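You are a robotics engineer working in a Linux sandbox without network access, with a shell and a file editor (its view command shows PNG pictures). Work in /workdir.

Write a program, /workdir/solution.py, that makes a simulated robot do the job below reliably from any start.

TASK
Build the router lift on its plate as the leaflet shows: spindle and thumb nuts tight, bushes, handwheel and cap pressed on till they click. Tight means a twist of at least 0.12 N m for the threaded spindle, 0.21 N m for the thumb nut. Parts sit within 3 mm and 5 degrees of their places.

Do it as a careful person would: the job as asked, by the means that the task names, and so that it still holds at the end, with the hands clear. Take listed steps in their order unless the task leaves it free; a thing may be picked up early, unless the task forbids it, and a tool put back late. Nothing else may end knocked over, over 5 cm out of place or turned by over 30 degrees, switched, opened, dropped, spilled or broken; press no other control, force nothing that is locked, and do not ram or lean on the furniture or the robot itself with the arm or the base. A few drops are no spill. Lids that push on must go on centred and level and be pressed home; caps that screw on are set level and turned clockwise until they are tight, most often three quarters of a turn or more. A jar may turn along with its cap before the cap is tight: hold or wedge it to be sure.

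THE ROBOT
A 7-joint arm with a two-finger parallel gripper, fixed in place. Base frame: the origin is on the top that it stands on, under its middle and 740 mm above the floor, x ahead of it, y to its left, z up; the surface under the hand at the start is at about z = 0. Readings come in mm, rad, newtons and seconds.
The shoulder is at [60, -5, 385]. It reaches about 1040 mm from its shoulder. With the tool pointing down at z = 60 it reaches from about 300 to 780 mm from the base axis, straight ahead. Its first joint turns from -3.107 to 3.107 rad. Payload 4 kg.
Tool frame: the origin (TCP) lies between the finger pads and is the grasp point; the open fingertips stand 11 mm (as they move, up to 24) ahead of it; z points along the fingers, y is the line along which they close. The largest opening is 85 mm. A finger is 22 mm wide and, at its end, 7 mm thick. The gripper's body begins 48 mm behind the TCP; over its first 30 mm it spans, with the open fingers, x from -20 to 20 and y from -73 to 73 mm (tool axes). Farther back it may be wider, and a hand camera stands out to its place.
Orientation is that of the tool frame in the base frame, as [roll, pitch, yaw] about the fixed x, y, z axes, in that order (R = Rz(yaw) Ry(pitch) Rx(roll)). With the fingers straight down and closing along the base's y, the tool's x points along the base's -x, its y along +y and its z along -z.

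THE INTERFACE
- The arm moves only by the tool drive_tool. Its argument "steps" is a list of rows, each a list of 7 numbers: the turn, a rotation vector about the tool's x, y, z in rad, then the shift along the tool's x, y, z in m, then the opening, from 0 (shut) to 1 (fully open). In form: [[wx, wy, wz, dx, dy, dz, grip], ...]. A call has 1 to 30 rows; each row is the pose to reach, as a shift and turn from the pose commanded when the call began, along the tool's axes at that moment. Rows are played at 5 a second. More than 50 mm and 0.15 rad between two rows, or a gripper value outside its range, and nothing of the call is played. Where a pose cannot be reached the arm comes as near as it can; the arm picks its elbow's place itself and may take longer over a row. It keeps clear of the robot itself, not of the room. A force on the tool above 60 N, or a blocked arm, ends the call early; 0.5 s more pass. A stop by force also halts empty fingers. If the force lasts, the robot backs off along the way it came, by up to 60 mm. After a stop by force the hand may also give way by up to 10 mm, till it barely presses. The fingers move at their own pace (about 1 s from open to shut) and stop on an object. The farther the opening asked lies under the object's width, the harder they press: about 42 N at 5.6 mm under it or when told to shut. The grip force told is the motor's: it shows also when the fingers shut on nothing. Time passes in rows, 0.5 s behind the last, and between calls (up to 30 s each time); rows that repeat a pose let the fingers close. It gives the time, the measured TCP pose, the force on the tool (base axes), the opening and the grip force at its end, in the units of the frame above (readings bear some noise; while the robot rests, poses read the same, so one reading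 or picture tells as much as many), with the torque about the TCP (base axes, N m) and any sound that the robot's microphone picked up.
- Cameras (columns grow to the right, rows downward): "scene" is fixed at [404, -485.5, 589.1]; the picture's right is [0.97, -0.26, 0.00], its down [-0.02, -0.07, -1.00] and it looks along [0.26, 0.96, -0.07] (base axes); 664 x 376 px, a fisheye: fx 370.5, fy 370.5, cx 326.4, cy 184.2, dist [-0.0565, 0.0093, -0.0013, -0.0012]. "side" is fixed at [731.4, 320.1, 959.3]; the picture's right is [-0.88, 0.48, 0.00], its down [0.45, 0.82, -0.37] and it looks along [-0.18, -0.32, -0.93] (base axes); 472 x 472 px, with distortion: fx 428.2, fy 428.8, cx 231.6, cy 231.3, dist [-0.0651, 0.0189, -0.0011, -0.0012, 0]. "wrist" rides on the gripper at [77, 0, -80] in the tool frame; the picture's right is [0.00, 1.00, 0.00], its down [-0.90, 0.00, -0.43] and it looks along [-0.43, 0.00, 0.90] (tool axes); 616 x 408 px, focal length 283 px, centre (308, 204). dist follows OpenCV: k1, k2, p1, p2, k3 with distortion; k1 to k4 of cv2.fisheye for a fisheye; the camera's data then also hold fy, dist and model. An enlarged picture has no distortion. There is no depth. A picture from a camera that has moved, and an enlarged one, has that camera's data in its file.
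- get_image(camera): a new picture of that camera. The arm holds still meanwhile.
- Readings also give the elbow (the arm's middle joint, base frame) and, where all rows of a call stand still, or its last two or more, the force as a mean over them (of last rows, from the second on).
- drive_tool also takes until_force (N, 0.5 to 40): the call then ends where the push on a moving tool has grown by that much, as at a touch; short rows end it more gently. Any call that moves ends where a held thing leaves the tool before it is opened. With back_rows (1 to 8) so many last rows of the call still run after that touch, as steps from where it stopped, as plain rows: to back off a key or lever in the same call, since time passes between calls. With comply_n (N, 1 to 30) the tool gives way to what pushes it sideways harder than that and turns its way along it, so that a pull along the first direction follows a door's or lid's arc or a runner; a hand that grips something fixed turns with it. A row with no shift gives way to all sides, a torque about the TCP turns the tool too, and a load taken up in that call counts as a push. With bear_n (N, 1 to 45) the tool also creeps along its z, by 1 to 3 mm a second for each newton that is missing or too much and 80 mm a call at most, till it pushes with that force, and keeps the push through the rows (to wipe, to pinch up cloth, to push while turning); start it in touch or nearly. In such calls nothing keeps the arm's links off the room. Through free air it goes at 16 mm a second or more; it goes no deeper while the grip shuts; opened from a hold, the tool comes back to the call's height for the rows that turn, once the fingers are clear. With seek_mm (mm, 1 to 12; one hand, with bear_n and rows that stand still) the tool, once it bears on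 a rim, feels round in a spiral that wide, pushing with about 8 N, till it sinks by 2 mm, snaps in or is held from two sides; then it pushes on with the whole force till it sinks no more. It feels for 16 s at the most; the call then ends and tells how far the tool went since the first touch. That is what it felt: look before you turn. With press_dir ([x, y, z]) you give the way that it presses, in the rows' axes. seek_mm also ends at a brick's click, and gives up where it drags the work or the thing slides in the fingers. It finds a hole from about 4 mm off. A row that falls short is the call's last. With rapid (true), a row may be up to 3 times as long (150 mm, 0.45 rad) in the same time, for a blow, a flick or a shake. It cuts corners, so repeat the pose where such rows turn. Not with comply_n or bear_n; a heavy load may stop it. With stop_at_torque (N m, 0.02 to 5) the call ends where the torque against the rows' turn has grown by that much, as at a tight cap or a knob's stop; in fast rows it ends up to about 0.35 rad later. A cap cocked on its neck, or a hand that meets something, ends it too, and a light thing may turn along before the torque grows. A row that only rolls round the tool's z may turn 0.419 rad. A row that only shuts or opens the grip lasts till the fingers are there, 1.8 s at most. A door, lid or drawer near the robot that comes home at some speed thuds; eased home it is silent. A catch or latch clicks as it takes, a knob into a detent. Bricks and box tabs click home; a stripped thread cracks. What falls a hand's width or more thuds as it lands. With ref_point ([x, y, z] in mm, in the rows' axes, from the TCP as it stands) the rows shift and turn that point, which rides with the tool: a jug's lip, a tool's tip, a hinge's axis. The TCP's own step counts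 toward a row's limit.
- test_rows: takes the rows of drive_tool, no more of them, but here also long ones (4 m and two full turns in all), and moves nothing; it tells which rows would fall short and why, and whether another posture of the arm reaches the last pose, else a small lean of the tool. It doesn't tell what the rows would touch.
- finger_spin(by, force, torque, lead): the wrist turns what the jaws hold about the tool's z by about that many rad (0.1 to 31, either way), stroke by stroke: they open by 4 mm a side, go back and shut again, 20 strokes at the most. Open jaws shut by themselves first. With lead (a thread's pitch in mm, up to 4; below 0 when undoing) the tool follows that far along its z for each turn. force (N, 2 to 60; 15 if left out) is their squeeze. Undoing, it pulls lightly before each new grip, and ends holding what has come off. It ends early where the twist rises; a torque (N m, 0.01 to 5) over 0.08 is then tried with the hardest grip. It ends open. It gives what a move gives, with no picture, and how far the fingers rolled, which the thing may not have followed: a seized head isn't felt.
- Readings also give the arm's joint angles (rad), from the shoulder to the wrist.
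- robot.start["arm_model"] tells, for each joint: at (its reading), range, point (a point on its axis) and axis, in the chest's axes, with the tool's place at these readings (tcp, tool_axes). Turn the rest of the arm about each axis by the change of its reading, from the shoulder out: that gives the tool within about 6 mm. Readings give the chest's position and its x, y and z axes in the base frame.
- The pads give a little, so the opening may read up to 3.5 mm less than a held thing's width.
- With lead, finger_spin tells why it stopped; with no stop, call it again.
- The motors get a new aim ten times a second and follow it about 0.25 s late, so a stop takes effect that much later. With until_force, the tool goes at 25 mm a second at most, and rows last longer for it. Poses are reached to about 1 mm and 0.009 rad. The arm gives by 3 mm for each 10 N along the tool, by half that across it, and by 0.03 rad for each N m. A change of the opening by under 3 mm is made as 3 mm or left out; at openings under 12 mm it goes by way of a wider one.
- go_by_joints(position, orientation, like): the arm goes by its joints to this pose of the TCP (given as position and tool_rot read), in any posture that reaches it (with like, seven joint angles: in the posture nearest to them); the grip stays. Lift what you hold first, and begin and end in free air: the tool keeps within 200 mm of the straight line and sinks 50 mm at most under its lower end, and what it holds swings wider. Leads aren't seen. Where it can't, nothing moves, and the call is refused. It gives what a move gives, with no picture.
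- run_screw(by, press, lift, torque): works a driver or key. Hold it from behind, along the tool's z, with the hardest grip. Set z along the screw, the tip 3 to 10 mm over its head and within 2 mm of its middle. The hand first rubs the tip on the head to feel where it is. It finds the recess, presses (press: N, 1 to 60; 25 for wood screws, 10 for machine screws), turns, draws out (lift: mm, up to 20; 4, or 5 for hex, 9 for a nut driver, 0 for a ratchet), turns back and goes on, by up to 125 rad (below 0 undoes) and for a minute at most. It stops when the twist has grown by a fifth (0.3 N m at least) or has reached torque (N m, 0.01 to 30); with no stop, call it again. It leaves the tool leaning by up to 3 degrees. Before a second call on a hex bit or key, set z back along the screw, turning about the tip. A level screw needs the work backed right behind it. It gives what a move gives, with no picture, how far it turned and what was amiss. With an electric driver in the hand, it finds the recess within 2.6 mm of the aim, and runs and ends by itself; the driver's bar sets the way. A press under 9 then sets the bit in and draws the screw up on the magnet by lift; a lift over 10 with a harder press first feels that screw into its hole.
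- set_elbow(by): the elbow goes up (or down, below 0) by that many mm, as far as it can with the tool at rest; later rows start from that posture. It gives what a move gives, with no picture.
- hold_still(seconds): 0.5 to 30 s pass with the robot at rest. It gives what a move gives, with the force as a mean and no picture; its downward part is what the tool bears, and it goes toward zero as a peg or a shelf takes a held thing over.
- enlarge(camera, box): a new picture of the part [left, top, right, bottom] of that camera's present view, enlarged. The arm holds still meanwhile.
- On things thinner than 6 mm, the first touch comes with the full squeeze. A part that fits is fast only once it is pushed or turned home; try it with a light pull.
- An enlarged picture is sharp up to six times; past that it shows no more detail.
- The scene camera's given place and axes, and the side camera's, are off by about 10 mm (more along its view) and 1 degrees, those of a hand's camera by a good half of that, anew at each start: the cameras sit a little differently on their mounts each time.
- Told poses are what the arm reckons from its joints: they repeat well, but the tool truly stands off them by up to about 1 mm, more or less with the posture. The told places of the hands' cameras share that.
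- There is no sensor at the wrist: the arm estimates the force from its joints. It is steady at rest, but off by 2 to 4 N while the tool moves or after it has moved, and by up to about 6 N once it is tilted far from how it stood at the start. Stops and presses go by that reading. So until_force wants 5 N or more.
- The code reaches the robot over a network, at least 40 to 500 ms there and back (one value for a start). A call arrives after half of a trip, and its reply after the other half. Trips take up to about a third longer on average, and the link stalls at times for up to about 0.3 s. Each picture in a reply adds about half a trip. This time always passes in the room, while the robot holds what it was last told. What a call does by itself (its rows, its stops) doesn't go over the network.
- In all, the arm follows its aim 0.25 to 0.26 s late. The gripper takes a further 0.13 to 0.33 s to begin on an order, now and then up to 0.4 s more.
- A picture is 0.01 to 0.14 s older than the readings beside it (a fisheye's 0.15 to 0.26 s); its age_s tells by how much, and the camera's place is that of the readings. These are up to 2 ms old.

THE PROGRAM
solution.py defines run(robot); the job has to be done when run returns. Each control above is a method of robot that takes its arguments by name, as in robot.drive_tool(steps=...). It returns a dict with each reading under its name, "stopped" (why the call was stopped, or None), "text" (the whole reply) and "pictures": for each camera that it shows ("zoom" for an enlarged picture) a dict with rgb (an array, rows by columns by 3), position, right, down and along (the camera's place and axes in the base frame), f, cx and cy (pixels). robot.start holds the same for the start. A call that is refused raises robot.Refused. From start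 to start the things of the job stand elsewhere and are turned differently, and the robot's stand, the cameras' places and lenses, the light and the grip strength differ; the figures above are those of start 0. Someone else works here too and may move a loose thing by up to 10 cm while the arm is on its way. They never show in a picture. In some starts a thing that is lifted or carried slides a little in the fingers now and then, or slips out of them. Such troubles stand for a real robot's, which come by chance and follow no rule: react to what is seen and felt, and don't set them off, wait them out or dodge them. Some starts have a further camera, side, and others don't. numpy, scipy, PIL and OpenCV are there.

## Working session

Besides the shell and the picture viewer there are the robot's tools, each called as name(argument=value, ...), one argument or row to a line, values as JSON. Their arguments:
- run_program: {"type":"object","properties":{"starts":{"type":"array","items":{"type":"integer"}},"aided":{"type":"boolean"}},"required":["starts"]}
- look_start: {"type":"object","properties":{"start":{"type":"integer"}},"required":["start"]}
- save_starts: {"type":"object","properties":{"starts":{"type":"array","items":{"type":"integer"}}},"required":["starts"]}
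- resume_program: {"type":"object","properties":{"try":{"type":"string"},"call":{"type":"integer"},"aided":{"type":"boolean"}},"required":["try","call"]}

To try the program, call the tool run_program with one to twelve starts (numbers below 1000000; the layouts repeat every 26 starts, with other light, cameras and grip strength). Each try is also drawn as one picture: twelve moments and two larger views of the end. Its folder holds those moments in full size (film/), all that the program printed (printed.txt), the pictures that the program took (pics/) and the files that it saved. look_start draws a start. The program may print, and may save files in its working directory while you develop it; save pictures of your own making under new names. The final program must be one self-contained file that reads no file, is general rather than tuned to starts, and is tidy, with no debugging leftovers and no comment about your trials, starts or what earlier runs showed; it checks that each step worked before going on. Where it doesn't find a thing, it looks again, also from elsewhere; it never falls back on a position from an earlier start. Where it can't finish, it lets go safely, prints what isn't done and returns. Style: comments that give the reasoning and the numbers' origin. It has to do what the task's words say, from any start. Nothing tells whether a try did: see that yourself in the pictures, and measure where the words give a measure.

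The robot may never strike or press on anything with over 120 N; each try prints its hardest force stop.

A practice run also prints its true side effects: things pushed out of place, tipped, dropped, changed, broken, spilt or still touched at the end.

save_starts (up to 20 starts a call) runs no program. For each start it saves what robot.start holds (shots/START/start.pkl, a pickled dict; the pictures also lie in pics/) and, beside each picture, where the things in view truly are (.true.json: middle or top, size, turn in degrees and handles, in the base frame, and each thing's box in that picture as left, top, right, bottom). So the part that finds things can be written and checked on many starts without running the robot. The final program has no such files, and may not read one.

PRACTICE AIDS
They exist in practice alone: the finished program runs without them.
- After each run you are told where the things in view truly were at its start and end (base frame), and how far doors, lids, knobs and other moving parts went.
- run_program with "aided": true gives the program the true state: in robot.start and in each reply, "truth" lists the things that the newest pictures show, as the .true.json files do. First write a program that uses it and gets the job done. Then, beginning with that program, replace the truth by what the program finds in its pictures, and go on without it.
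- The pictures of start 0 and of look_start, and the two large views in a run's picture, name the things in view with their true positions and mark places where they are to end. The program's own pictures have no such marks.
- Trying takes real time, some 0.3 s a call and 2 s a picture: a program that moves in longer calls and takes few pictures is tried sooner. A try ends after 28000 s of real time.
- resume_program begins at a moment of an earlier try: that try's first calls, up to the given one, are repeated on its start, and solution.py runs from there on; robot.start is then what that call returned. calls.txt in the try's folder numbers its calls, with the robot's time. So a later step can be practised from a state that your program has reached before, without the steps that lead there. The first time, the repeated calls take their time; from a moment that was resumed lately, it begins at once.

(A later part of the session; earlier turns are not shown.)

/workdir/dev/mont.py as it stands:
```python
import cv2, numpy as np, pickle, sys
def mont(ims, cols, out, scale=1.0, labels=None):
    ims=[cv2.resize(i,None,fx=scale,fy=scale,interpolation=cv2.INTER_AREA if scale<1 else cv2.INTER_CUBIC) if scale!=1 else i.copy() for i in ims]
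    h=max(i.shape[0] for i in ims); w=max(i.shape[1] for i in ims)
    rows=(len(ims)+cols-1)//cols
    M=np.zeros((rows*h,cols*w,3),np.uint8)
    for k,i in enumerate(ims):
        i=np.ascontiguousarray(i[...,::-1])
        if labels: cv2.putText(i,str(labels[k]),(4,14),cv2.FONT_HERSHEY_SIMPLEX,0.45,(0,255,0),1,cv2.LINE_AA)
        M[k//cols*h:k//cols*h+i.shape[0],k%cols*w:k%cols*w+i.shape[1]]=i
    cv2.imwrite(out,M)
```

```bash
cd /workdir/dev; sed -n 1,330p p5_job.py
```

```text
# ---------------------------------------------------------------- the leaflet's steps
# kit: where the kit's board keeps the part (plate frame); it is looked for there first.
# x, seat: its place. guide, mouth: what it goes onto or into, and the height of that thing's top.
# rest: the height of its foot when the hand has put it on. What is left is done by its weight,
# by pressing with the fingertips opened so wide (press), or by screwing (thread).

Step = namedtuple("Step", "part kit x seat guide mouth rest press thread", defaults=(None, None))
# The torque asked for is 1.4 times the least that counts as tight, as the wrist tells it only roughly.
Thread = namedtuple("Thread", "pitch least")

STEPS = [
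    Step(BEARING, (-180, -110, 0), 0, 18, CUP, 22, 18.2),
    Step(ROD, (195, 40, 0), -ROD_X, 10, BOSS, 30, 10),
    Step(ROD, (255, 40, 0), ROD_X, 10, BOSS, 30, 10),
    Step(BUFFER, (-250, -110, 0), -ROD_X, 30, ROD, 128, 62),
    Step(BUFFER, (-320, -110, 0), ROD_X, 30, ROD, 128, 62),
    Step(CARRIAGE, (-265, 35, 0), 0, 38, ROD, 128, 38.3),
    Step(BUSH, (-250, -180, 0), -ROD_X, 40, ROD, 128, 43, press=15),
    Step(BUSH, (-320, -180, 0), ROD_X, 40, ROD, 128, 43, press=15),
    Step(SPINDLE, (315, 40, 0), 0, 20, CARRIAGE, 60, 32.3, thread=Thread(3.0, 0.12)),
    Step(TUBE, (195, -30, 0), -STUD_X, 10, STUD, 140, 10),
    Step(TUBE, (255, -30, 0), STUD_X, 10, STUD, 140, 10),
    Step(BRIDGE, (0, -150, 8), 0, 118, STUD, 140, 118.3),
    Step(COLLAR, (-180, -170, 0), 0, 118, SPINDLE, 165, 118.3),
    Step(WASHER, (195, -95, 12), -STUD_X, 128, STUD, 140, 132),
    Step(WASHER, (255, -95, 12), STUD_X, 128, STUD, 140, 132),
    Step(SCALE, (190, -170, 0), 0, 136, SPINDLE, 165, 136.3),
    Step(NUT, (325, -95, 0), -STUD_X, 131, STUD, 140, 138.2, thread=Thread(1.25, 0.21)),
    Step(NUT, (325, -30, 0), STUD_X, 131, STUD, 140, 138.2, thread=Thread(1.25, 0.21)),
    Step(WHEEL, (265, -170, 0), 0, 145, SPINDLE, 165, 147.5, press=26),
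    Step(CAP, (340, -170, 0), 0, 176, WHEEL, 180, 176.7, press=0),
]
# A bare spot on the board, where a part that has fallen over is stood up again.
SPARE = (0, -215, 0)
LEAFLET_TOP = 275.0


# ---------------------------------------------------------------- reach and grasps

SHOULDER = np.array([60.0, 0.0, 385.0])
# The wrist lies 310 mm behind the TCP. Upper arm (421) and forearm (314) hold it 262 to 715 mm
# from the shoulder while the elbow stays 0.1 rad and more off its limits.
WRIST, NEAREST, FARTHEST = 310.0, 262.0, 715.0
# The most that the tool may lean close over the board: forwards its body comes down on it,
# backwards the camera does. Together they make a quarter turn.
LEAN_FORWARDS, LEAN_BACK = 0.95, -0.63
PAD_HALF = 11.0
UP = np.array([0.0, 0.0, 1.0])


def stretch(pose):
    return np.linalg.norm(apply(pose, (0, 0, -WRIST)) - SHOULDER)


def outward(point):
    return np.arctan2(point[1] - SHOULDER[1], point[0] - SHOULDER[0])


def reachable(pose):
    return NEAREST <= stretch(pose) <= FARTHEST


def within_reach(pose):
    """The pose, raised or drawn towards the shoulder as far as need be."""
    while stretch(pose) < NEAREST:
        pose = shift(z=3) @ pose
    while stretch(pose) > FARTHEST:
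        pose = shift(*-3 * level(outward(pose[:, 3]))) @ pose
    return pose


def leans(best):
    """All leans, the nearest to the best one first."""
    return sorted(np.arange(-0.6, 0.91, 0.05), key=lambda lean: abs(lean - best))


def gripper_points(opening):
    """Points on the outside of the fingers, their links, the body and the camera (tool frame)."""
    tip, half = fingertip(opening), opening / 2
    slabs = ((11, half + 7, tip), (11, half + 15, tip - 30), (20, half + 32, -30), (40, 45, -80))
    outlines = [rectangle(-x, x, -y, y, z) for x, y, z in slabs] + [rectangle(55, 100, -30, 30, -65)]
    return join(outlines).points[::3]


def clearance(pose, opening, obstacles):
    """How wide the gripper keeps off the obstacles' points on its way straight down to a pose."""
    apart = apply(pose, gripper_points(opening))[:, None] - obstacles
    return np.hypot(apart[..., 0], apart[..., 1])[apart[..., 2] < 3].min(initial=np.inf)


def grasp(part, pose, tilt, floors):
    """The pose in which a tool that is turned as `tilt` has a part's band best on its pads, while
    its tips stay above the floors, which are planes given as (normal, height)."""
    band = apply(pose, [(*part.middle, z) for z in np.linspace(*part.band, 9)])
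    x, z = np.meshgrid(np.arange(-12, 12.1, 0.25), np.arange(-12, 20, 0.1))
    tips = band.mean(0) + x[..., None] * tilt[:3, 0] + z[..., None] * tilt[:3, 2]
    on_pad = (band - tips[..., None, :]) @ tilt[:3, :3]
    # A round part is squeezed out at a pad's side, so it keeps twice as far from there as from its end.
    inset = np.minimum((PAD_HALF - abs(on_pad[..., 0])) / 2, -on_pad[..., 2])
    worth = np.minimum(inset, 5.5).mean(-1) - 0.001 * z
    for normal, height in floors:
        worth -= 100 * np.maximum(height + PAD_HALF * abs(tilt[:3, 0] @ normal) - tips @ normal, 0)
    best = tips.reshape(-1, 3)[worth.argmax()]
    return frame(best - fingertip(part.width) * tilt[:3, 2], tilt[:3, :3])


def tips_height(tool, opening):
    """The height of the fingertips' lowest corner."""
    return apply(tool, (0, 0, fingertip(opening)))[2] - PAD_HALF * abs(tool[2, 0])


def band_floor(part, pose):
    return pose[:3, 2], apply(pose, (0, 0, part.deepest)) @ pose[:3, 2]


def tilt_of(pose):
    return np.arccos(np.clip(pose[2, 2], -1, 1))


def centre_of(part, pose):
    return apply(pose, (*part.middle, part.height / 2))


def flipped(part, pose):
    return pose @ shift(z=part.height) @ frame(turn=(0, np.pi, 0))


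def top_of(part, pose):
    """The point over a part's centre that is as high as the part."""
    return np.r_[centre_of(part, pose)[:2], apply(pose, part.hull)[:, 2].max()]


def lowest(part, pose):
    return apply(pose, part.hull)[:, 2].min()


def candidates(view, part, spot, floors):
    """Poses of a part on floors over a spot that a picture suggests, as (score, pose), the best first.
    Each quarter of the patch is scanned by itself, as the camera sees it from another angle."""
    found, depth = [], min(part.radius, part.height / 2)
    for poses in part.attitudes():
        plane = top_of(part, poses[0])[2] - lowest(part, poses[0]) - depth
        centred = [shift(*(depth * UP - top_of(part, pose))) @ pose for pose in poses]
        for floor, x, y in product(floors, (-27, 27), (-27, 27)):
            found += scan(view, part, centred, spot + (x, y, floor + plane), 29, 1.0, 2)
    return sorted(found, key=first, reverse=True)


# ---------------------------------------------------------------- the hand: moving and looking


class Hand:
    """Finds, takes and sets down the part of one step after another."""

    def __init__(self, arm, plate):
        self.arm, self.plate = arm, plate
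        self.board, self.along = plate[2, 3], heading(plate)
        self.front = self.along - np.pi / 2
        self.hold = None          # the held part's pose in the tool frame

    def begin(self, number):
        """Turns to a step: earlier parts are in their places, later ones in the kit."""
        self.step = STEPS[number]
        self.part, self.place = self.step.part, self.on_plate(self.step.x, 0, self.step.seat)
        self.kit = self.where = self.on_plate(*self.step.kit)
        self.others = [(step.part, self.on_plate(step.x, 0, step.seat)) for step in STEPS[:number]]
        self.others += [(step.part, self.on_plate(*step.kit)) for step in STEPS[number + 1:]]
        self.others += [(thing, self.on_plate(side * x)) for thing, x in ((CUP, 0), (BOSS, ROD_X), (STUD, STUD_X))
                        for side in (-1, 1)]
        self.obstacles = np.vstack([apply(pose, thing.hull[::3]) for thing, pose in self.others])
        self.skyline = self.board + max(SPINDLE.height, *(step.seat + step.part.height for step in STEPS[:number + 1]))
        self.arm.clicked = self.tight = False

    def on_plate(self, x=0.0, y=0.0, z=0.0):
        return self.plate @ shift(x, y, z)

    def travel(self, goal, opening=None):
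        """Up over everything, across, and down. The opening changes only once the fingers are up."""
        arm, hang = self.arm, 26
        if opening is not None:
            if arm.aim[2, 3] < self.skyline + 30:
                arm.move(*(within_reach(at_height(arm.aim, z)) for z in (arm.aim[2, 3] + 30, self.skyline + 41)))
            arm.opening = min(opening, FULL_OPENING)
        if self.hold is not None:
            hang = max(hang, *(pose[2, 3] - lowest(self.part, pose @ self.hold) for pose in (arm.aim, goal)))
        height = max(self.skyline + 15 + hang, arm.aim[2, 3], goal[2, 3])
        start, end = (within_reach(at_height(pose, height)) for pose in (arm.aim, goal))
        rise, fall = (within_reach(at_height(pose, min(pose[2, 3] + 30, height))) for pose in (arm.aim, goal))
        # The last joint can't go all the way round: it is at zero with the camera outward.
        roll = arm.joints[6] + wrap(heading(start) - outward(start[:, 3]) - arm.joints[6])
        turn = wrap(heading(end) - outward(end[:, 3])) - roll + wrap(outward(end[:, 3]) - outward(start[:, 3]))
        unturned = end @ frame(turn=end[2, :3] * -turn)
        across = [between(start, unturned, k / 4) for k in (1, 2, 3)]
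        across = [within_reach(pose @ frame(turn=pose[2, :3] * turn * k / 4)) for k, pose in enumerate(across, 1)]
        arm.move(rise, start, *across, end, fall, goal, step=40 if self.hold is None else 30)

    def look_height(self, point):
        """Near the leaflet, the fingers stay above its top."""
        near_leaflet = apply(inverse(self.plate), point)[1] > 10
        return self.board + LEAFLET_TOP + 35 if near_leaflet else self.skyline + 42

    def go_above(self, point, height=None):
        """Brings the camera over a point. A lean of 0.3 rad shows 100 mm on every side of it."""
        poses = []
        for lean in leans(0.3):
            tilt = tool_down((0, 0, 0), outward(point), lean)
            spot = point - apply(tilt, self.arm.mount[:3, 3])
            poses.append(at_height(shift(*spot) @ tilt, height or self.look_height(point)))
        usable = [pose for pose in poses if reachable(pose) and lean_of(pose) > 0.09]
        self.travel(usable[0] if usable else within_reach(poses[0]), FULL_OPENING)

    def go_beside(self, point, yaw):
        """Brings the camera to the side of a point that `yaw` points to, 33 degrees from overhead."""
        height = self.look_height(point + 150 * level(yaw))
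        spot = point + (0.65 * (height + 80 - point[2]) - 77) * level(yaw)
        self.travel(within_reach(tool_down((*spot[:2], height), yaw)), FULL_OPENING)

    def fit_standing(self, view, thing, guess, span, views=()):
        """A thing whose height and tilt are known, within `span` of a guess, as (share, pose)."""
        turn = 0.03 if thing.is_bar else 0
        axes = shift(*centre_of(thing, guess))
        pose = sweep(view, thing, guess, (span, span, 0, 0, 0, turn), 0.5 if thing.is_bar else 0.3, axes)
        pose = refine([view, *views], thing, pose, (2, 2, 0.3, 0, 0, turn), axes=axes)
        note("sight " + thing.name, view, thing, pose, view.share(thing, pose), (inverse(guess) @ pose)[:3, 3])
        return view.share(thing, pose), pose

    def look_at_top(self, thing, pose, margin):
        points = apply(pose, thing.hull)
        return self.arm.look(points[points[:, 2] > points[:, 2].max() - 40], margin)

    def sight(self, thing, guess):
        """The pose of a thing that stands within 6 mm of a guess, seen from above; else None."""
        self.go_above(apply(guess, (0, 0, thing.height)))
        self.overhead = self.look_at_top(thing, guess, 9)
        share, pose = self.fit_standing(self.overhead, thing, guess, 6)
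        return pose if share > 0.45 else None

    def search(self):
        """Looks for the part in any attitude, in ever wider rings of 100 mm patches round the place
        where it was last known to be."""
        part, near = self.part, centre_of(self.part, self.where)
        for ring in range(5):
            cells = [(i, j) for i in range(-ring, ring + 1) for j in range(-ring, ring + 1)[::1 if i % 2 else -1]
                     if ring in (abs(i), abs(j))]
            spots = [np.r_[near[:2], self.board] + self.plate[:3, :2] @ cell * 100 for cell in cells]
            found = [candidate for spot in spots if 230 < np.linalg.norm(spot[:2] - SHOULDER[:2]) + 50 < 950
                     for candidate in self.scan_patch(spot)]
            for _, guess in sorted(found, key=first, reverse=True)[:4]:
                pose = self.inspect(guess)
                if pose is not None and not self.is_other(pose):
                    return pose
        return None

    def is_other(self, pose):
        """Whether something else is known to be where the part seems to be, such as its twin."""
        return any(np.linalg.norm(top_of(thing, its) - top_of(self.part, pose)) < 5 for thing, its in self.others)

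    def scan_patch(self, spot):
        """Likely poses of the part within 50 mm of a spot, as (score, pose)."""
        part = self.part
        self.go_above(spot, self.board + LEAFLET_TOP + 35)
        view = self.arm.look(spot[None], 70 + np.hypot(part.radius, part.height / 2))
        # It may lie on the board, or on any level of the lift that has been built so far.
        on_lift = np.linalg.norm((spot - self.place[:3, 3])[:2]) < 110
        floors = np.arange(self.step.mouth, 15, -25) if on_lift else []
        found = candidates(view, part, spot, (0, *floors))
        best = []
        for score, pose in found:
            apart = [np.linalg.norm((top_of(part, pose) - top_of(part, better))[:2]) for _, better in best]
            if len(best) < 3 and min(apart, default=99) > 8 and not self.is_other(pose):
                best.append((score, pose))
        note("patch", view, part, best[0][1] if best else None, [round(score, 2) for score, _ in best])
        return best

    def inspect(self, guess):
        """The part's pose from two close looks, if it is the part that lies there; else None."""
        arm, part = self.arm, self.part
        centre = centre_of(part, guess)
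        self.go_above(centre)
        above = self.overhead = arm.look(apply(guess, part.hull), 12)
        axes = shift(*top_of(part, guess))
        doubts = (4, 4, 15, 0.15, 0.15, 0.15)
        seen = sweep(above, part, guess, (8, 8, 0, 0, 0, 0.04), 0.6, axes)
        seen = refine([above], part, seen, doubts, (1.5, 1, 0.6, 0.4), axes=axes)
        note("above", above, part, seen, above.share(part, seen))
        if above.share(part, seen) < 0.4:
            return None
        # The second look is from the side on which the lift doesn't hide it.
        away = centre - self.on_plate(0, 60)[:3, 3]
        self.go_beside(centre, max(outward(centre) + np.array([-1.4, 1.4]), key=lambda yaw: level(yaw) @ away))
        beside = arm.look(np.vstack([apply(shift(z=z) @ seen, part.hull) for z in (-15, 15)]), 8)
        fits = []
        for pose in [seen] + ([] if part.either_way else [flipped(part, seen)]):
            pose = sweep(beside, part, pose, (0, 0, 25, 0.15, 0.15, 0), 0.8, axes)
            pose = refine([above, beside], part, pose, doubts, (1.5, 1, 0.6, 0.4, 0.3), axes=axes)
            fits.append((above.share(part, pose) + beside.share(part, pose), pose))
        shares, pose = max(fits, key=first)
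        note("beside", beside, part, pose, [fit[0] for fit in fits], apply(inverse(self.plate), centre_of(part, pose)), tilt_of(pose))
        return self.settled(pose) if shares > 1.0 else None

    def settled(self, pose):
        """A pose that was seen, mended by what is known: things stand square, and on a floor."""
        part = self.part
        if part.either_way and (pose[2, 2] < -0.5 or pose[2, 2] < 0.5 and pose[:3, 2] @ level(self.along) < 0):
            pose = flipped(part, pose)
        if slant(pose) < 0.06 and part.height < 40:
            axes = shift(*centre_of(part, pose))
            pose = axes @ frame(turn=np.cross(pose[:3, 2], UP * np.sign(pose[2, 2]))) @ inverse(axes) @ pose
        above = lowest(part, pose) - self.board - np.array([0, -BOARD_Z, PLATE_TOP, self.step.kit[2]])
        nearest = min(above, key=abs)
        return shift(z=-nearest) @ pose if abs(nearest) < 1.8 else pose

    def plan_grasp(self, pose):
        """How to take the part as it lies."""
        part, centre = self.part, centre_of(self.part, pose)
        floors = [] if self.in_kit(pose) else [(UP, lowest(part, pose) + 0.7)]
        # The fingers close level and across its axis; the hand comes from the side of its top.
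        yaw = np.arctan2(-pose[1, 2], -pose[0, 2]) if slant(pose) > 0.12 else self.along + np.pi
        at_spare = np.linalg.norm((centre - self.on_plate(*SPARE)[:3, 3])[:2]) < 40
        if at_spare and tilt_of(pose) > 0.9 and abs(wrap(yaw - self.along - np.pi)) < 0.6:
            next_up = -level(yaw)
            floors.append((next_up, (apply(pose, part.hull) @ next_up).min() + 1))
            return grasp(part, pose, tool_down((0, 0, 0), yaw, LEAN_FORWARDS), floors)
        if tilt_of(pose) < 0.9:
            floors.append(band_floor(part, pose))
        if part.is_bar or slant(pose) > 0.12:
            yaws = (heading(pose) if part.is_bar else yaw) + np.array([0, np.pi])
        else:
```

```bash
cd /workdir/dev; sed -n 330,650p p5_job.py; cat dbg.py t9.py ol.py show.py lg.sh ed.py
```

```text
        else:
            yaws = outward(centre) + np.arange(-5, 6) * 0.4
        options = []
        for yaw in yaws:
            off = abs(wrap(yaw - outward(centre)))
            for lean in leans(part.lean):
                if all(reachable(tool_down(centre + (0, 0, z), yaw, lean)) for z in (10, part.height / 2 + 50)):
                    grip = grasp(part, pose, tool_down((0, 0, 0), yaw, lean), floors)
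                    room = min(clearance(grip, part.width + 14, self.obstacles), 12)
                    options.append((room - off - 5 * abs(lean - part.lean) - 20 * (off > 2.7), grip))
                    break
        if not options:
            raise Trouble("it lies out of reach")
        return max(options, key=first)[1]

    def in_kit(self, pose):
        return np.linalg.norm(pose[:3, 3] - self.kit[:3, 3]) < 5 and slant(pose) < 0.1

    def pick(self, pose):
        """Takes the part and lifts it off its peg."""
        arm, part = self.arm, self.part
        grip = self.plan_grasp(pose)
        depth = top_of(part, pose)[2] - tips_height(grip, part.width)
        ready = shift(z=depth + 20) @ grip
        if self.in_kit(pose):
            self.travel(ready, part.width + 14)
        else:
            self.travel(within_reach(at_height(ready, max(ready[2, 3], self.skyline + 40))), part.width + 14)
            if arm.feel(ready, 5, 12):
                raise Trouble("something is in the hand's way")
        # A last look: it may have been moved meanwhile.
        share, seen = self.fit_standing(self.look_at_top(part, pose, 6), part, pose, 3, [self.overhead])
        if share < 0.35:
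            raise Trouble("it is no longer where it was seen")
        grip = (seen @ inverse(pose) if part.is_bar else shift(*(seen - pose)[:3, 3])) @ grip
        arm.move(shift(z=depth + 4) @ grip)
        if arm.feel(grip, 3):
            if arm.pose[2, 3] > grip[2, 3] + 2:
                raise Trouble("the fingers met something")
            arm.move(shift(z=fingertip(part.width) - fingertip(arm.opening) + 0.5) @ arm.aim)
        arm.set_opening(0)
        note("gripped", None, None, None, arm.width, arm.reply["gripper_force"], lean_of(grip), depth)
        if arm.width < part.thinnest - 4:
            raise Trouble("the fingers shut on nothing")
        # The pads square it and bring it to their middle.
        hold = inverse(arm.pose) @ seen
        middle = apply(hold, (*part.middle, np.mean(part.band)))
        across = hold[:3, 1] * np.sign(hold[1, 1]) if part.is_bar else (0, 1, 0) - hold[:3, 2] * hold[1, 2]
        self.hold = frame(middle * (1, 0, 1), np.cross(across, (0, 1, 0))) @ shift(*-middle) @ hold
        self.taken_at, arm.dropped, self.tight = arm.aim, False, False
        arm.move(shift(z=32) @ arm.aim, step=8)

    def upright_lean(self):
        """The tool's lean at which the held part stands upright."""
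        return np.arctan2(self.hold[0, 2], -self.hold[2, 2])

    def foot(self):
        return (self.arm.pose @ self.hold)[2, 3] - self.board

    def release(self):
        self.where = self.arm.pose @ self.hold
        self.hold = None
        self.arm.set_opening(self.part.width + 10)

    def lower_and_release(self, goal):
        """Sets the held part down, at a pose of the tool or where it touches first."""
        self.travel(shift(z=30) @ goal)
        self.arm.feel(shift(z=-4) @ goal, 1.5, 5)
        self.release()
        self.arm.move(shift(z=30) @ self.arm.aim, step=8)

    def set_aside(self):
        """Sets the held part on the spare spot, as near to upright as the tool may lean. The arm
        then reaches in from the plate's +x side, and a lying part's top points there."""
        options = [(abs(tilt), tilt, wrap(self.upright_lean() + tilt)) for tilt in np.array([0, 1, -1, 2]) * np.pi / 2]
        _, tilt, lean = min(one for one in options if LEAN_BACK - 0.15 < one[2] < LEAN_FORWARDS)
        backwards = lean > 0.3 or lean > -0.3 and tilt > 0
        goal = tool_down((0, 0, 0), self.along + np.pi * backwards, max(lean, LEAN_BACK))
        pose = goal @ self.hold
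        foot = np.r_[centre_of(self.part, pose)[:2], lowest(self.part, pose)]
        self.lower_and_release(shift(*(self.on_plate(*SPARE)[:3, 3] - foot)) @ goal)

    def let_go(self):
        """After trouble: puts a part that is still held back where it was, and opens."""
        arm = self.arm
        if self.hold is not None and not arm.dropped and arm.width > self.part.thinnest - 4:
            try:
                self.lower_and_release(self.taken_at)
            except Trouble:
                pass
        if self.hold is not None:
            self.release()
        arm.set_opening(max(arm.opening, self.part.width + 10))


# ---------------------------------------------------------------- building


class Builder(Hand):
    """Puts the parts in their places and makes them fast."""

    def tool_for(self, target):
        """The tool's pose that stands the held part on a target. Towards the ends of the row the
        hand turns outwards by 45 degrees, which keeps it off both the row and the router's hole."""
        if self.part.is_bar:
            poses = [target @ spin(turn) @ inverse(self.hold) for turn in (0, np.pi)[:1 + self.part.either_way]]
            return min(poses, key=lambda pose: abs(wrap(heading(pose) - outward(pose[:, 3]))))
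        tilt = tool_down((0, 0, 0), self.work_yaw(), self.upright_lean())
        return shift(*(target[:3, 3] - apply(tilt, self.hold[:3, 3]))) @ tilt

    def work_yaw(self):
        return self.front + np.sign(self.step.x) * np.pi / 4

    def line_up(self, mouth):
        """Holds the part over and behind the mouth, where the camera sees both: how the part sits
        in the fingers, as it may have slid, and where the mouth is, which is returned."""
        arm, part, guide = self.arm, self.part, self.step.guide
        back = 0 if part.is_bar else part.radius + guide.mouth_radius + 3
        self.travel(self.tool_for(shift(*(20 * UP - back * level(self.work_yaw()))) @ mouth))
        views = [arm.look(apply(arm.pose @ self.hold, part.hull), 9)]
        guess = views[0].tool @ self.hold
        axes = frame(apply(guess, (*part.middle, np.mean(part.band))), views[0].tool[:3, :3])
        doubts = (3, 0.7, 3, 0.02 if part.is_bar else 0.01, 0.1, 0.02 if part.is_bar else 0)
        fits = []
        for spans, pitch in (((4, 1, 4, 0, 0.04, 0), 0.5), ((10, 1, 10, 0, 0.25, 0), 1.0)):
            pose = sweep(views[0], part, guess, spans, pitch, axes)
            pose = refine(views, part, pose, doubts, (1.5, 1, 0.6, 0.4, 0.3), guess, axes)
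            fits.append((views[0].share(part, pose), pose))
        share, pose = max(fits, key=first)
        note("held " + part.name, views[0], part, pose, [fit[0] for fit in fits], (inverse(axes) @ pose @ inverse(guess) @ axes)[:3, 3], turn_of(inverse(axes) @ pose @ inverse(guess) @ axes), arm.width)
        if share < 0.35:
            raise Trouble("it doesn't show in the fingers")
        if not part.is_bar:
            rim = circle(guide.mouth_radius, 0).points
            views.append(arm.look(np.vstack([apply(mouth, rim), pose[:3, 3]]), 9))
            pose = refine(views, part, pose, doubts, (0.4, 0.3), guess, axes)
            share, seen = self.fit_standing(views[1], guide, mouth @ shift(z=-guide.height), 5)
            if share > 0.4:
                mouth = shift(*(seen - mouth)[:2, 3]) @ mouth
        self.hold = inverse(views[0].tool) @ pose
        return mouth

    def is_down(self, height):
        """Whether the held part has got down to a height, or the fingertips to where they would then be."""
        tips = tips_height(self.arm.pose, self.part.width) - self.board
        return min(self.foot(), tips - self.part.deepest) < height + 1.1

    def insert(self):
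        """Brings the held part in at the mouth and down to its rest."""
        arm, step = self.arm, self.step
        mouth = self.on_plate(step.x, 0, step.mouth)
        for _ in range(3):
            mouth = self.line_up(mouth)
            arm.move(self.tool_for(shift(z=20) @ mouth), self.tool_for(shift(z=4) @ shift(*np.r_[INJECT(self), 0]) @ mouth), step=15)
            # Slowly through the mouth, then faster.
            touched = arm.feel(shift(z=-min(11, step.mouth + 6 - step.rest)) @ arm.aim, 1.3)
            note("entry", None, None, None, touched, self.foot(), (arm.pose @ self.hold)[:2, 3] - mouth[:2, 3], arm.reply["ft_force"])
            for _ in range(3):
                if not touched:
                    touched = arm.feel(shift(z=step.rest - 1.5 - self.foot()) @ arm.aim, 3, 10)
                    note("down", None, None, None, touched, self.foot(), arm.reply["ft_force"])
                if self.is_down(step.rest):
                    return mouth
                stuck = self.foot()
                arm.seek()
                note("seek", None, None, None, stuck, self.foot(), (arm.pose @ self.hold)[:2, 3] - mouth[:2, 3], arm.reply["ft_force"])
                touched = self.is_down(step.rest)
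                if not touched and self.foot() > stuck - 0.7:
                    break
        raise Trouble("it finds no way in")

    def press(self, axis):
        """Presses the part home with the fingertips, till it clicks. Push fits take up to 30 N."""
        arm, opening = self.arm, self.step.press
        top = np.r_[axis[:2], self.place[2, 3] + self.part.height + fingertip(opening)]
        ready = tool_down(top + 10 * UP, self.work_yaw())
        self.hand_over(shift(z=12) @ ready)
        arm.opening = opening
        for force in (30, 40, 40):
            arm.move(ready, step=10)
            arm.feel(shift(z=-10 - 0.5 * force) @ ready, 1.2, force)
            note("press", None, None, None, arm.pose[2, 3] - top[2], arm.reply["ft_force"], arm.clicked)
            arm.move(ready, step=5)
            if arm.clicked:
                return
        raise Trouble("it doesn't click")

    def hand_over(self, goal):
        """Takes the open hand to a pose over the part: directly, if it has just let go of it."""
        arm = self.arm
        if np.linalg.norm((arm.aim - goal)[:3, 3]) < 70:
            arm.move(at_height(arm.aim, goal[2, 3] + 5), goal, step=12)
        else:
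            self.travel(goal, self.part.width + 10)

    def start_thread(self, mouth):
        """Turns a part that is held off the tool's axis a quarter turn about its own, so that its
        thread holds it while the hand grips anew."""
        arm, pitch = self.arm, self.step.thread.pitch
        axis, start = shift(*mouth[:3, 3]), shift(z=-1) @ arm.aim
        arm.play([axis @ shift(z=-pitch * turn / (2 * np.pi)) @ spin(-turn) @ inverse(axis) @ start
                  for turn in np.arange(0, 1.6, 0.1)])

    def screw(self, pose):
        """Turns the part, which stands at this pose, clockwise till it is tight."""
        arm, part, (pitch, least) = self.arm, self.part, self.step.thread
        if self.hold is None:
            grip = grasp(part, pose, tool_down((0, 0, 0), self.work_yaw()), [band_floor(part, pose)])
            self.hand_over(shift(z=part.band[1] - part.band[0] + 8) @ grip)
            if arm.feel(grip, 3) and arm.pose[2, 3] > grip[2, 3] + 2:
                raise Trouble("the fingers met something")
        self.hold, self.where = None, pose
        for _ in range(6):
            reply = arm.call("finger_spin", by=31, force=40, torque=1.4 * least, lead=pitch)
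            arm.opening = arm.width
            note("spun", None, None, None, reply["stopped"], arm.pose[2, 3], reply["fingers rolled"])
            reached = re.search(r"about ([\d.]+) N m", reply["stopped"] or "")
            if "torque asked for" in (reply["stopped"] or "") or reached and float(reached[1]) > 1.2 * least:
                self.tight = True
                return
        raise Trouble("it doesn't get tight")

    def is_seated(self):
        """Looks from the side, where its height shows, and if need be from two more."""
        part, place = self.part, self.place
        for turn in (0, 0.8, -0.8):
            self.go_beside(centre_of(part, place), self.front + turn)
            if abs(self.arm.joints[2]) > 0.4:
                self.arm.call("set_elbow", by=80)      # screwing leaves it swung out to the side
            view = self.look_at_top(part, place, 10)
            pose = sweep(view, part, place, (1, 1, 6, 0, 0, 0), 0.4)
            pose = refine([view], part, pose, (0.5, 0.5, 4, 0, 0, 0.02 if part.is_bar else 0), prior=place)
            off = (inverse(place) @ pose)[:3, 3]
            note("seated " + part.name, view, part, pose, view.share(part, pose), off)
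            if view.share(part, pose) > 0.35 and abs(off[2]) < 2:
                return True
        return False

    def straighten_rod(self, x):
        """The rods have play in their bosses, and tightening the spindle leans them. Shutting the
        fingers on a rod's top at its true place stands it up, so that the bridge finds it."""
        place = self.on_plate(x, 0, 10)
        for _ in range(3):
            rod = self.sight(ROD, place)
            if rod is None or np.linalg.norm((rod - place)[:2, 3]) < 1.1:
                return
            yaw = np.arctan2(*(rod - place)[1::-1, 3]) + np.pi / 2
            yaw = min(yaw, yaw + np.pi, key=lambda angle: abs(wrap(angle - self.front)))
            grip = tool_down(apply(place, (0, 0, ROD.height - 8 + fingertip(ROD.width))), yaw)
            self.travel(shift(z=16) @ grip, 30)
            self.arm.feel(grip, 3)
            self.arm.set_opening(0)
            self.arm.set_opening(30)

    def ready_for_bridge(self):
        """The bridge goes over both studs with 0.6 mm to spare, and the plate has play in its
        fixture: takes the plate's pose anew from the studs, and stands the rods up."""
        studs = [self.sight(STUD, self.on_plate(x)) for x in (-STUD_X, STUD_X)]
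        if all(stud is not None for stud in studs):
            left, right = (stud[:3, 3] for stud in studs)
            note("studs", None, None, None, (left + right) / 2 - self.plate[:3, 3], np.arctan2(*(right - left)[1::-1]) - self.along)
            self.plate = frame((*((left + right) / 2)[:2], self.board), (0, 0, np.arctan2(*(right - left)[1::-1])))
        self.straighten_rod(-ROD_X)
        self.straighten_rod(ROD_X)

    def attempt(self, pose):
        """One go with the part that lies at this pose. Tells whether it is in its place and fast."""
        step, part = self.step, self.part
        off = top_of(part, pose) - top_of(part, self.place)
        is_on = np.linalg.norm(off[:2]) < 2.5 and tilt_of(pose) < 0.05 and off[2] < step.rest - step.seat + 2.5
        if not is_on or not (step.press is not None or step.thread) and off[2] > 2:
            self.pick(pose)
            lean = self.upright_lean()
            # A long part can't stand on the board, so it goes in however it is held.
            if not (LEAN_BACK - 0.15 if part.height > 100 else -0.35) < lean < 0.8:
                self.set_aside()
                return False
            mouth = self.insert()
            pose = at_height(mouth, self.board + self.foot())
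            askew = slant(self.arm.aim) > 0.03 or np.linalg.norm((self.arm.aim - mouth)[:2, 3]) > 1.2
            if step.thread and askew and abs(lean) < 0.35:
                self.start_thread(mouth)
            if not step.thread or askew:
                self.release()
            if step.thread and abs(lean) >= 0.35:
                return False
        if step.thread and not self.tight:
            self.screw(pose)
        if step.press is not None and not self.arm.clicked:
            self.press(pose[:3, 3])
        self.where = self.place
        return self.is_seated()

    def install(self, number):
        """Does one step. Whatever goes amiss, the part is looked for anew and the step taken up
        from how it lies; standing up a fallen part takes up to five of these rounds."""
        self.begin(number)
        trouble = "it doesn't sit in its place"
        for count in range(12):
            try:
                if self.part is BRIDGE and (count == 0 or "way in" in trouble):
                    self.ready_for_bridge()
                pose = self.sight(self.part, self.kit) if count == 0 else None
                pose = self.search() if pose is None else pose
                if pose is None:
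                    trouble = "it is nowhere to be seen"
                    break
                self.where = pose
                if self.attempt(pose):
                    return
            except Trouble as reason:
                say("TROUBLE", reason)
                trouble = str(reason)
                self.let_go()
        raise Trouble(trouble)


import pickle, time
np.set_printoptions(suppress=True, precision=3, linewidth=200)
LOG = []
CALLS = [0]
LOGF = None
def say(*a):
    global LOGF
    if LOGF is None: LOGF = open('log.txt', 'w')
    print(*a, file=LOGF, flush=True)
def note(tag, view=None, thing=None, pose=None, *values):
    k = len(LOG)
    say(f"[{k}] c{CALLS[0]} {tag}", *[np.round(v, 3) if not isinstance(v, (str, bool, np.bool_, type(None))) else v for v in values])
    item = dict(tag=tag, values=values, pose=pose)
    if view is not None:
        item.update(jpg=cv2.imencode('.jpg', view.rgb, [cv2.IMWRITE_JPEG_QUALITY, 97, cv2.IMWRITE_JPEG_SAMPLING_FACTOR, cv2.IMWRITE_JPEG_SAMPLING_FACTOR_444])[1], tool=view.tool, camera=view.camera, focal=view.focal, centre=view.centre,
                    px=None if pose is None else view.project(apply(pose, view.outline_of(thing, pose).points)))
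    LOG.append(item)
def dump():
    pickle.dump(LOG, open('log.pkl', 'wb'))
def INJECT(b): return np.zeros(2)
class Counter:
    def __init__(s, robot, n=0): s._r = robot; s.n = n; s.start = robot.start; s.Refused = robot.Refused
    def __getattr__(s, name):
        f = getattr(s._r, name)
        def g(**kw):
            s.n += 1; CALLS[0] = s.n; r = f(**kw)
            t = r.get('text', '')
            for ln in t.split('\n'):
                if ln and ln.split(':')[0] not in ('time_s','position','tool_rot','ft_force','torque','grip_width','gripper_force','joint angles','elbow','chest position','chest axes',"joints allow a turn about the tool's z of",'taken','mean force','truth') and 'times; it has' not in ln and 'mean force' not in ln and "on the row's line" not in ln:
                    say(f'   <{s.n} {name}> {ln}', r.get('joint angles', ''))
            return r
        return g
def setup(robot, state=None):
    arm = Arm(robot)
    if state is None:
        arm.move(at_height(arm.pose, 430))
        plate = calibrate(arm, find_plate(arm))
    else:
        plate, arm.mount = map(np.array, state); arm.opening = arm.width
    say('STATE', (plate.round(6).tolist(), arm.mount.round(6).tolist()), 'call', robot.n)
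    return arm, Builder(arm, plate)
def steps(robot, arm, b, ks):
    t0=time.time()
    try:
        for k in ks:
            say('STEP',k,STEPS[k].part.name,'call',robot.n,'t',arm.reply['time_s'],'real',round(time.time()-t0))
            b.install(k)
        arm.move(at_height(arm.aim,330)); note('end',arm.look())
        print('DONE')
    except Trouble as e: print('FAILED',k,STEPS[k].part.name,e)
    finally: dump()
import os
START=int(os.getcwd().split('start')[-1].split('_')[0]) if 'start' in os.getcwd() else -1
def INJECT(b):
    if START!=4: return np.zeros(2)
    b.inj=getattr(b,'inj',0)+1; a=b.inj*2.4
    return 2.2*np.array([np.cos(a),np.sin(a)])
# step: (dx, dy in plate frame, extra rise, lean)
DROPS={5:{k:(3*np.cos(k*2.4),3*np.sin(k*2.4),0,0) for k in range(20)},
       6:{0:(25,-20,0,0.9),3:(30,30,5,0.6),6:(30,-25,0,0.9),12:(0,30,0,0.9),13:(-30,0,0,0.9),16:(30,20,0,0.9),18:(0,40,10,0.9),19:(0,40,0,0.9)},
       9:{1:(-30,-10,5,0.5),5:(10,-15,0,0),8:(30,-40,5,0.5),9:(-30,-50,0,0.5),11:(15,-12,0,0)},
       30:{7:(-25,25,0,1.2),12:(30,-25,25,1.2),15:(-10,30,10,1.0),17:(0,50,25,1.2),19:(0,40,25,1.2)}}.get(START,{})
_pick=Hand.pick
def pick(self,pose):
    _pick(self,pose)
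    k=[i for i,s in enumerate(STEPS) if s is self.step][0]
    if k in DROPS:
        dx,dy,dz,ln=DROPS.pop(k); a=self.arm; d=self.plate[:3,:3]@(dx,dy,dz)
        if ln: a.move(shift(z=dz+10)@a.aim)
        g=shift(*d)@a.aim if not ln else shift(d[0],d[1],0)@a.aim
        a.move(g)
        if ln:
            P=frame(apply(g@self.hold,(0,0,0)),g[:3,:3]) if self.part.height>100 else g
            a.move(P@frame(turn=(0,ln-lean_of(g) if self.part.height<100 else ln,0))@inverse(P)@g)
        a.set_opening(self.part.width+14); a.dropped=True
        raise Trouble('forced drop')
Hand.pick=pick
def run(robot):
    robot=Counter(robot)
    arm,b=setup(robot)
    steps(robot,arm,b,range(20))
# offline helpers: load the program's parts
import glob,sys
for f in sorted(glob.glob('/workdir/dev/p[0-9]_*.py')): exec(open(f).read())
exec(open('/workdir/dev/dbg.py').read())
from show import load,img
from mont import mont
def view_of(l):
    v=View.__new__(View); v.rgb=cv2.imdecode(l['jpg'],1); v.tool=l['tool']; v.camera=l['camera']; v.focal=l['focal']; v.centre=l['centre']
    v.tones = blur(np.sqrt(v.rgb.astype(np.float32) + 4), 0.9); v.field, v.grain = edge_field(v.tones); return v
def over(l,v,thing,pose,g=0.6):
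    l=dict(l); l['px']=v.project(apply(pose,v.outline_of(thing,pose).points)); return img(l,g=g)
PARTS={p.name:p for p in (BEARING,ROD,BUFFER,BUSH,SPINDLE,TUBE,COLLAR,WASHER,SCALE,NUT,WHEEL,CAP,CARRIAGE,BRIDGE,CUP,BOSS,STUD)}
def old_pose(l,part):
    # pose from an old log's outline: the first 48 points are a ring on the top face
    P=l['outline'][0][:48]; c=P.mean(0); n=np.cross(P[0]-c,P[12]-c); n/=np.linalg.norm(n); x=(P[0]-c); x/=np.linalg.norm(x)
    h=14 if part is CAP else part.height
    return frame(c-n*h,np.c_[x,np.cross(n,x),n])
import sys,glob,pickle,cv2,numpy as np
from mont import mont
def load(run):
    r=run.split('s'); return pickle.load(open(glob.glob(f'/workdir/runs/{r[0]}_start{r[1] if len(r)>1 else "*"}/log.pkl')[0],'rb'))
def img(l,over=True,g=0.75):
    im=cv2.imdecode(l['jpg'],1); im=(255*(im/255.)**g).astype(np.uint8)
    if over and l['px'] is not None:
        for x,y in l['px']:
            if abs(x)<5000 and abs(y)<5000: cv2.circle(im,(int(x*16),int(y*16)),14,(0,255,0),-1,cv2.LINE_AA,4)
    return im
if __name__=='__main__':
    # show.py scale[n] run:list ...
    sc=float(sys.argv[1].rstrip('n')); ims=[];names=[]
    for arg in sys.argv[2:]:
        run,sel=arg.split(':'); L=load(run); ks=[]
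        for a in sel.split(','):
            if a[0].isdigit():
                b=a.split('-'); ks+=list(range(int(b[0]),int(b[-1])+1))
            else: ks+=[k for k,l in enumerate(L) if a in l['tag']]
        for k in ks:
            if k<len(L) and 'jpg' in L[k]: ims.append(img(L[k],'n' not in sys.argv[1])); names.append(f"{run} {k} {L[k]['tag']}")
    mont(ims,min(len(ims),int(1850/(616*sc))),'/workdir/tmp/m.png',sc,names)
#!/bin/bash
# lg.sh 019_start4 from count : compact log
grep -v "calib\|^STATE" /workdir/runs/$1/log.txt | sed 's/\[[-0-9., ]*\]$/&/; s/; the commanded pose is now the measured one//; s/  */ /g' | awk -v a="$2" 'f||index($0,a){f=1;print}' | head -${3:-40} | cut -c1-${4:-150}
def sub(p,pairs):
    s=open('/workdir/dev/'+p).read()
    for a,b in pairs:
        assert a in s,a
        s=s.replace(a,b)
    open('/workdir/dev/'+p,'w').write(s)
```

```bash
cd /workdir/dev; ./lg.sh 019_start6 "STEP 3" 75 190
```

```text
STEP 3 rubber buffer call 97 t 175.8 real 159
[39] c99 sight rubber buffer 1.0 [-0.146 0.405 0.117]
[40] c101 sight rubber buffer 0.877 [ 0.222 -0.42 0.067]
[41] c104 gripped 39.3 37.2 0.1 6.987
TROUBLE forced drop
[42] c114 patch [1.42 0.94 0.94]
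[43] c116 above 1.0
[44] c118 beside [1.96] [-230.257 -92.779 4.346] 0.005
[45] c121 sight rubber buffer 0.93 [0.055 0.031 0.212]
[46] c124 gripped 35.9 34.3 0.0 7.0
[47] c127 held rubber buffer [0.48 0.488] [-4.165 0.111 5.983] [-0. -0.116 -0. ] 35.9
[48] c128 sight guide rod 0.88 [-0.058 -0.057 0.078]
[49] c130 entry False 122.546 [0.026 0.024] [0. 1.1 2.5]
[50] c131 down True 122.146 [0.3 1.9 0.5]
 <132 drive_tool> the tool went since the first touch: [-0.9, -0.5, -0.2] [-0.031, 0.7, 0.038, 1.682, -0.056, 0.637, 0.098]
[51] c132 seek 122.146 122.243 [ 0.717 -0.634] [0.3 0.8 9. ]
[52] c134 held rubber buffer [0.626 0.492] [-3.537 -0.528 3.565] [-0.002 -0.085 0. ] 35.9
[53] c135 sight guide rod 0.786 [0.056 0.399 0.046]
[54] c137 entry False 120.818 [ 0.4 -0.149] [1.1 0.5 0.4]
[55] c138 down True 118.114 [0.6 0.5 0.5]
 <139 drive_tool> the tool went since the first touch: [0.2, -1.2, -0.2] [-0.045, 0.665, 0.024, 1.787, -0.065, 0.473, 0.101]
[56] c139 seek 118.114 117.813 [ 2.282 -0.969] [-1.1 1.3 7.4]
[57] c141 held rubber buffer [0.63 0.63] [ 0.157 0.097 -0.268] [-0.004 -0.081 0. ] 35.9
[58] c142 sight guide rod 0.844 [-0.095 -0.41 0.017]
[59] c144 entry False 120.735 [ 0.32 -0.002] [-0.1 0.6 -1.8]
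[60] c145 down True 117.835 [-0.3 1.1 -1.3]
 <146 drive_tool> the tool went since the first touch: [-0.9, 0.6, -0.2] [-0.052, 0.637, 0.009, 1.887, -0.066, 0.314, 0.108]
[61] c146 seek 117.835 117.348 [2.408 0.611] [-0.8 0.2 7.8]
TROUBLE it finds no way in
[62] c154 patch [1.41 0.95 0.94]
[63] c156 above 0.991
[64] c158 beside [1.959] [-228.991 -91.923 4.382] 0.008
[65] c161 sight rubber buffer 0.898 [ 0.054 0.005 -0.171]
[66] c164 gripped 35.7 37.0 0.0 7.0
[67] c167 held rubber buffer [0.488 0.502] [-4.844 0.093 6.084] [-0.004 -0.08 0. ] 35.7
[68] c168 sight guide rod 0.864 [0.088 0.349 0.052]
[69] c170 entry False 121.979 [0.116 0.116] [0.8 0.8 2.5]
[70] c171 down True 121.382 [0.1 0.9 0.7]
 <172 drive_tool> the tool went since the first touch: [-0.9, -1.2, -0.1] [0.019, 0.719, 0.119, 1.635, -0.129, 0.709, 0.141]
[71] c172 seek 121.382 121.471 [ 1.009 -0.676] [1.6 0.6 7. ]
[72] c174 held rubber buffer [0.496 0.601] [-3.147 -0.48 3.806] [-0.002 -0.172 0. ] 35.7
[73] c175 sight guide rod 0.841 [-0.277 -0.328 0.056]
[74] c177 entry False 121.287 [-0.019 0.126] [-1.2 0.9 0. ]
[75] c178 down True 117.69 [-0.8 1. 1.3]
 <179 drive_tool> the tool went since the first touch: [-1.7, 0.0, -0.5] [-0.03, 0.639, 0.051, 1.866, -0.15, 0.363, 0.201]
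[76] c179 seek 117.69 117.09 [-0.238 0.132] [-0.5 0.9 5.2]
[77] c181 held rubber buffer [0.595 0.545] [-0.298 -0.029 0.426] [-0.003 -0.038 0. ] 35.7
[78] c182 sight guide rod 0.756 [0.133 0.296 0.031]
[79] c184 entry False 120.947 [ 0.099 -0.295] [0. 0.3 0.1]
[80] c185 down True 115.962 [ 0. 0. -0.4]
 <186 drive_tool> the tool went since the first touch: [-0.5, -0.5, -0.3] [-0.042, 0.623, 0.03, 1.946, -0.157, 0.222, 0.19]
[81] c186 seek 115.962 115.58 [ 2.534 -0.277] [-1.2 1.3 7. ]
TROUBLE it finds no way in
[82] c194 patch [1.53 0.94 0.94]
[83] c196 above 0.991
[84] c198 beside [1.959] [-227.427 -91.108 4.351] 0.007
[85] c201 sight rubber buffer 0.934 [-0.024 -0.079 -0.063]
[86] c204 gripped 35.7 36.8 0.0 7.0
[87] c207 held rubber buffer [0.481 0.481] [-4.157 0.073 6.135] [-0.002 -0.12 -0. ] 35.7
[88] c208 sight guide rod 0.881 [0.071 0.2 0.043]
[89] c210 entry False 122.342 [ 0.797 -0.292] [-1.2 1.2 2. ]
[90] c211 down True 122.439 [-0.6 1.1 0.7]
 <212 drive_tool> the tool went since the first touch: [-0.4, -0.2, -0.2] [0.059, 0.702, 0.175, 1.688, -0.197, 0.644, 0.211]
[91] c212 seek 122.439 122.142 [ 1.095 -0.279] [-0.2 0.8 8. ]
[92] c214 held rubber buffer [0.594 0.502] [-3.929 -0.57 4.165] [-0.003 -0.046 0. ] 35.7
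[93] c215 sight guide rod 0.75 [-0.267 -0.093 0.037]
[94] c217 entry False 120.185 [-0.101 -0.296] [0.1 1. 1. ]
[95] c218 down True 117.582 [-0.1 0.8 0.6]
 <219 drive_tool> the tool went since the first touch: [-0.6, -0.8, -0.2] [0.04, 0.684, 0.152, 1.735, -0.197, 0.564, 0.206]
[96] c219 seek 117.582 116.777 [ 1.015 -0.967] [-0.9 0.4 7.7]
[97] c220 down True 115.136 [-0.2 0.6 0.9]
 <221 drive_tool> the tool went since the first touch: [-0.6, 0.1, -0.1] [0.03, 0.686, 0.134, 1.744, -0.195, 0.532, 0.206]
[98] c221 seek 115.136 114.924 [5.795 0.057] [0. 1.3 7.7]
[99] c223 held rubber buffer [0.463 0.458] [-0.624 -0.006 5.444] [-0.002 -0.091 -0. ] 35.7
[100] c224 sight guide rod 0.859 [-0.001 0.05 0.024]
```

```bash
cd /workdir/dev; ./lg.sh 019_start6 "STEP 13" 60 220; nproc; free -g
```

```text
STEP 13 pillar washer call 591 t 1637.4 real 2524
[267] c593 sight pillar washer 0.926 [ 0.273 -1.041 0.102]
[268] c595 sight pillar washer 0.942 [-0.017 0.003 0.211]
[269] c598 gripped 20.8 36.7 0.0 5.5
TROUBLE forced drop
[270] c608 patch [1.73 1.22 1.21]
[271] c610 above 0.549
 <611 drive_tool> out of reach, approached as far as the arm can: row 12 (row 12: joint 7 at its end (1 is at the shoulder); short by 13.0 mm and 0.14 rad) [-0.009, 1.571, -2.023, 1.555, -1.559, -1.946, 3.06]
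TROUBLE the arm stopped: out of reach
 <613 drive_tool> out of reach, approached as far as the arm can: row 3 (row 3: joint 6, 7 at its end (1 is at the shoulder); short by 25.0 mm and 0.0 rad) [0.031, 1.447, -2.119, 1.452, -1.637, -2.051, 3.065]
TROUBLE the arm stopped: out of reach
[272] c616 patch [1.68 1.24 1.2 ]
[273] c618 above 0.851
 <619 drive_tool> out of reach, approached as far as the arm can: row 12 (row 12: joint 7 at its end (1 is at the shoulder); short by 13.0 mm and 0.14 rad) [-0.014, 1.562, -2.011, 1.559, -1.564, -1.932, 3.06]
TROUBLE the arm stopped: out of reach
 <621 drive_tool> out of reach, approached as far as the arm can: row 3 (row 3: joint 6, 7 at its end (1 is at the shoulder); short by 25.0 mm and 0.0 rad) [0.031, 1.452, -2.128, 1.463, -1.625, -2.051, 3.058]
TROUBLE the arm stopped: out of reach
[274] c624 patch [1.68 1.31 1.22]
[275] c626 above 0.532
 <627 drive_tool> out of reach, approached as far as the arm can: row 12 (row 12: joint 7 at its end (1 is at the shoulder); short by 13.0 mm and 0.14 rad) [-0.005, 1.578, -2.035, 1.552, -1.552, -1.953, 3.065]
TROUBLE the arm stopped: out of reach
 <629 drive_tool> out of reach, approached as far as the arm can: row 3 (row 3: joint 6, 7 at its end (1 is at the shoulder); short by 25.0 mm and 0.0 rad) [0.033, 1.45, -2.122, 1.457, -1.628, -2.051, 3.058]
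TROUBLE the arm stopped: out of reach
[276] c632 patch [1.7 1.21 1.2 ]
[277] c634 above 0.448
 <635 drive_tool> out of reach, approached as far as the arm can: row 12 (row 12: joint 7 at its end (1 is at the shoulder); short by 13.0 mm and 0.14 rad) [-0.01, 1.571, -2.025, 1.55, -1.559, -1.948, 3.061]
TROUBLE the arm stopped: out of reach
 <637 drive_tool> out of reach, approached as far as the arm can: row 3 (row 3: joint 6, 7 at its end (1 is at the shoulder); short by 25.0 mm and 0.0 rad) [0.031, 1.449, -2.121, 1.447, -1.635, -2.051, 3.067]
TROUBLE the arm stopped: out of reach
[278] c640 patch [1.69 1.21 1.21]
[279] c642 above 0.851
 <643 drive_tool> out of reach, approached as far as the arm can: row 12 (row 12: joint 7 at its end (1 is at the shoulder); short by 13.0 mm and 0.14 rad) [-0.01, 1.569, -2.019, 1.553, -1.559, -1.939, 3.065]
TROUBLE the arm stopped: out of reach
 <645 drive_tool> out of reach, approached as far as the arm can: row 3 (row 3: joint 6, 7 at its end (1 is at the shoulder); short by 25.0 mm and 0.0 rad) [0.038, 1.45, -2.121, 1.443, -1.628, -2.054, 3.067]
TROUBLE the arm stopped: out of reach
[280] c648 patch [1.74 1.22 1.2 ]
[281] c650 above 0.878
 <651 drive_tool> out of reach, approached as far as the arm can: row 12 (row 12: joint 7 at its end (1 is at the shoulder); short by 13.0 mm and 0.14 rad) [-0.01, 1.567, -2.018, 1.553, -1.562, -1.936, 3.065]
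TROUBLE the arm stopped: out of reach
2
               total        used        free      shared  buff/cache   available
Mem:               3           0           3           0           0           3
Swap:              0           0           0
```

```bash
cd /workdir/dev; python3 show.py 0.75 019s6:45,47,48,52,57,67 ; grep -n "\]$" /workdir/runs/019_start6/log.txt | grep "<" | awk '{print}' | sed 's/.*<\([0-9]*\) \([a-z_]*\)>.*\(\[[^]]*\]\)$/\1 \2 \3/' | awk 'NR%3==0' | head -60
```

```text
139 drive_tool [-0.045, 0.665, 0.024, 1.787, -0.065, 0.473, 0.101]
179 drive_tool [-0.03, 0.639, 0.051, 1.866, -0.15, 0.363, 0.201]
219 drive_tool [0.04, 0.684, 0.152, 1.735, -0.197, 0.564, 0.206]
254 drive_tool [0.089, 0.728, 0.234, 1.632, -0.251, 0.728, 0.244]
294 drive_tool [0.082, 0.703, 0.22, 1.691, -0.257, 0.644, 0.267]
310 drive_tool [0.016, 0.644, 0.108, 1.892, -0.258, 0.297, 0.288]
345 drive_tool [0.059, 0.691, 0.178, 1.735, -0.234, 0.557, 0.234]
431 drive_tool [-0.031, 0.86, 0.035, 1.569, -0.042, 0.716, 0.086]
486 finger_spin [0.579, 0.894, 0.894, 1.744, -0.841, 0.929, -2.909]
487 finger_spin [0.291, 0.761, 0.394, 1.735, -0.4, 0.721, -1.19]
613 drive_tool [0.031, 1.447, -2.119, 1.452, -1.637, -2.051, 3.065]
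627 drive_tool [-0.005, 1.578, -2.035, 1.552, -1.552, -1.953, 3.065]
637 drive_tool [0.031, 1.449, -2.121, 1.447, -1.635, -2.051, 3.067]
651 drive_tool [-0.01, 1.567, -2.018, 1.553, -1.562, -1.936, 3.065]
```

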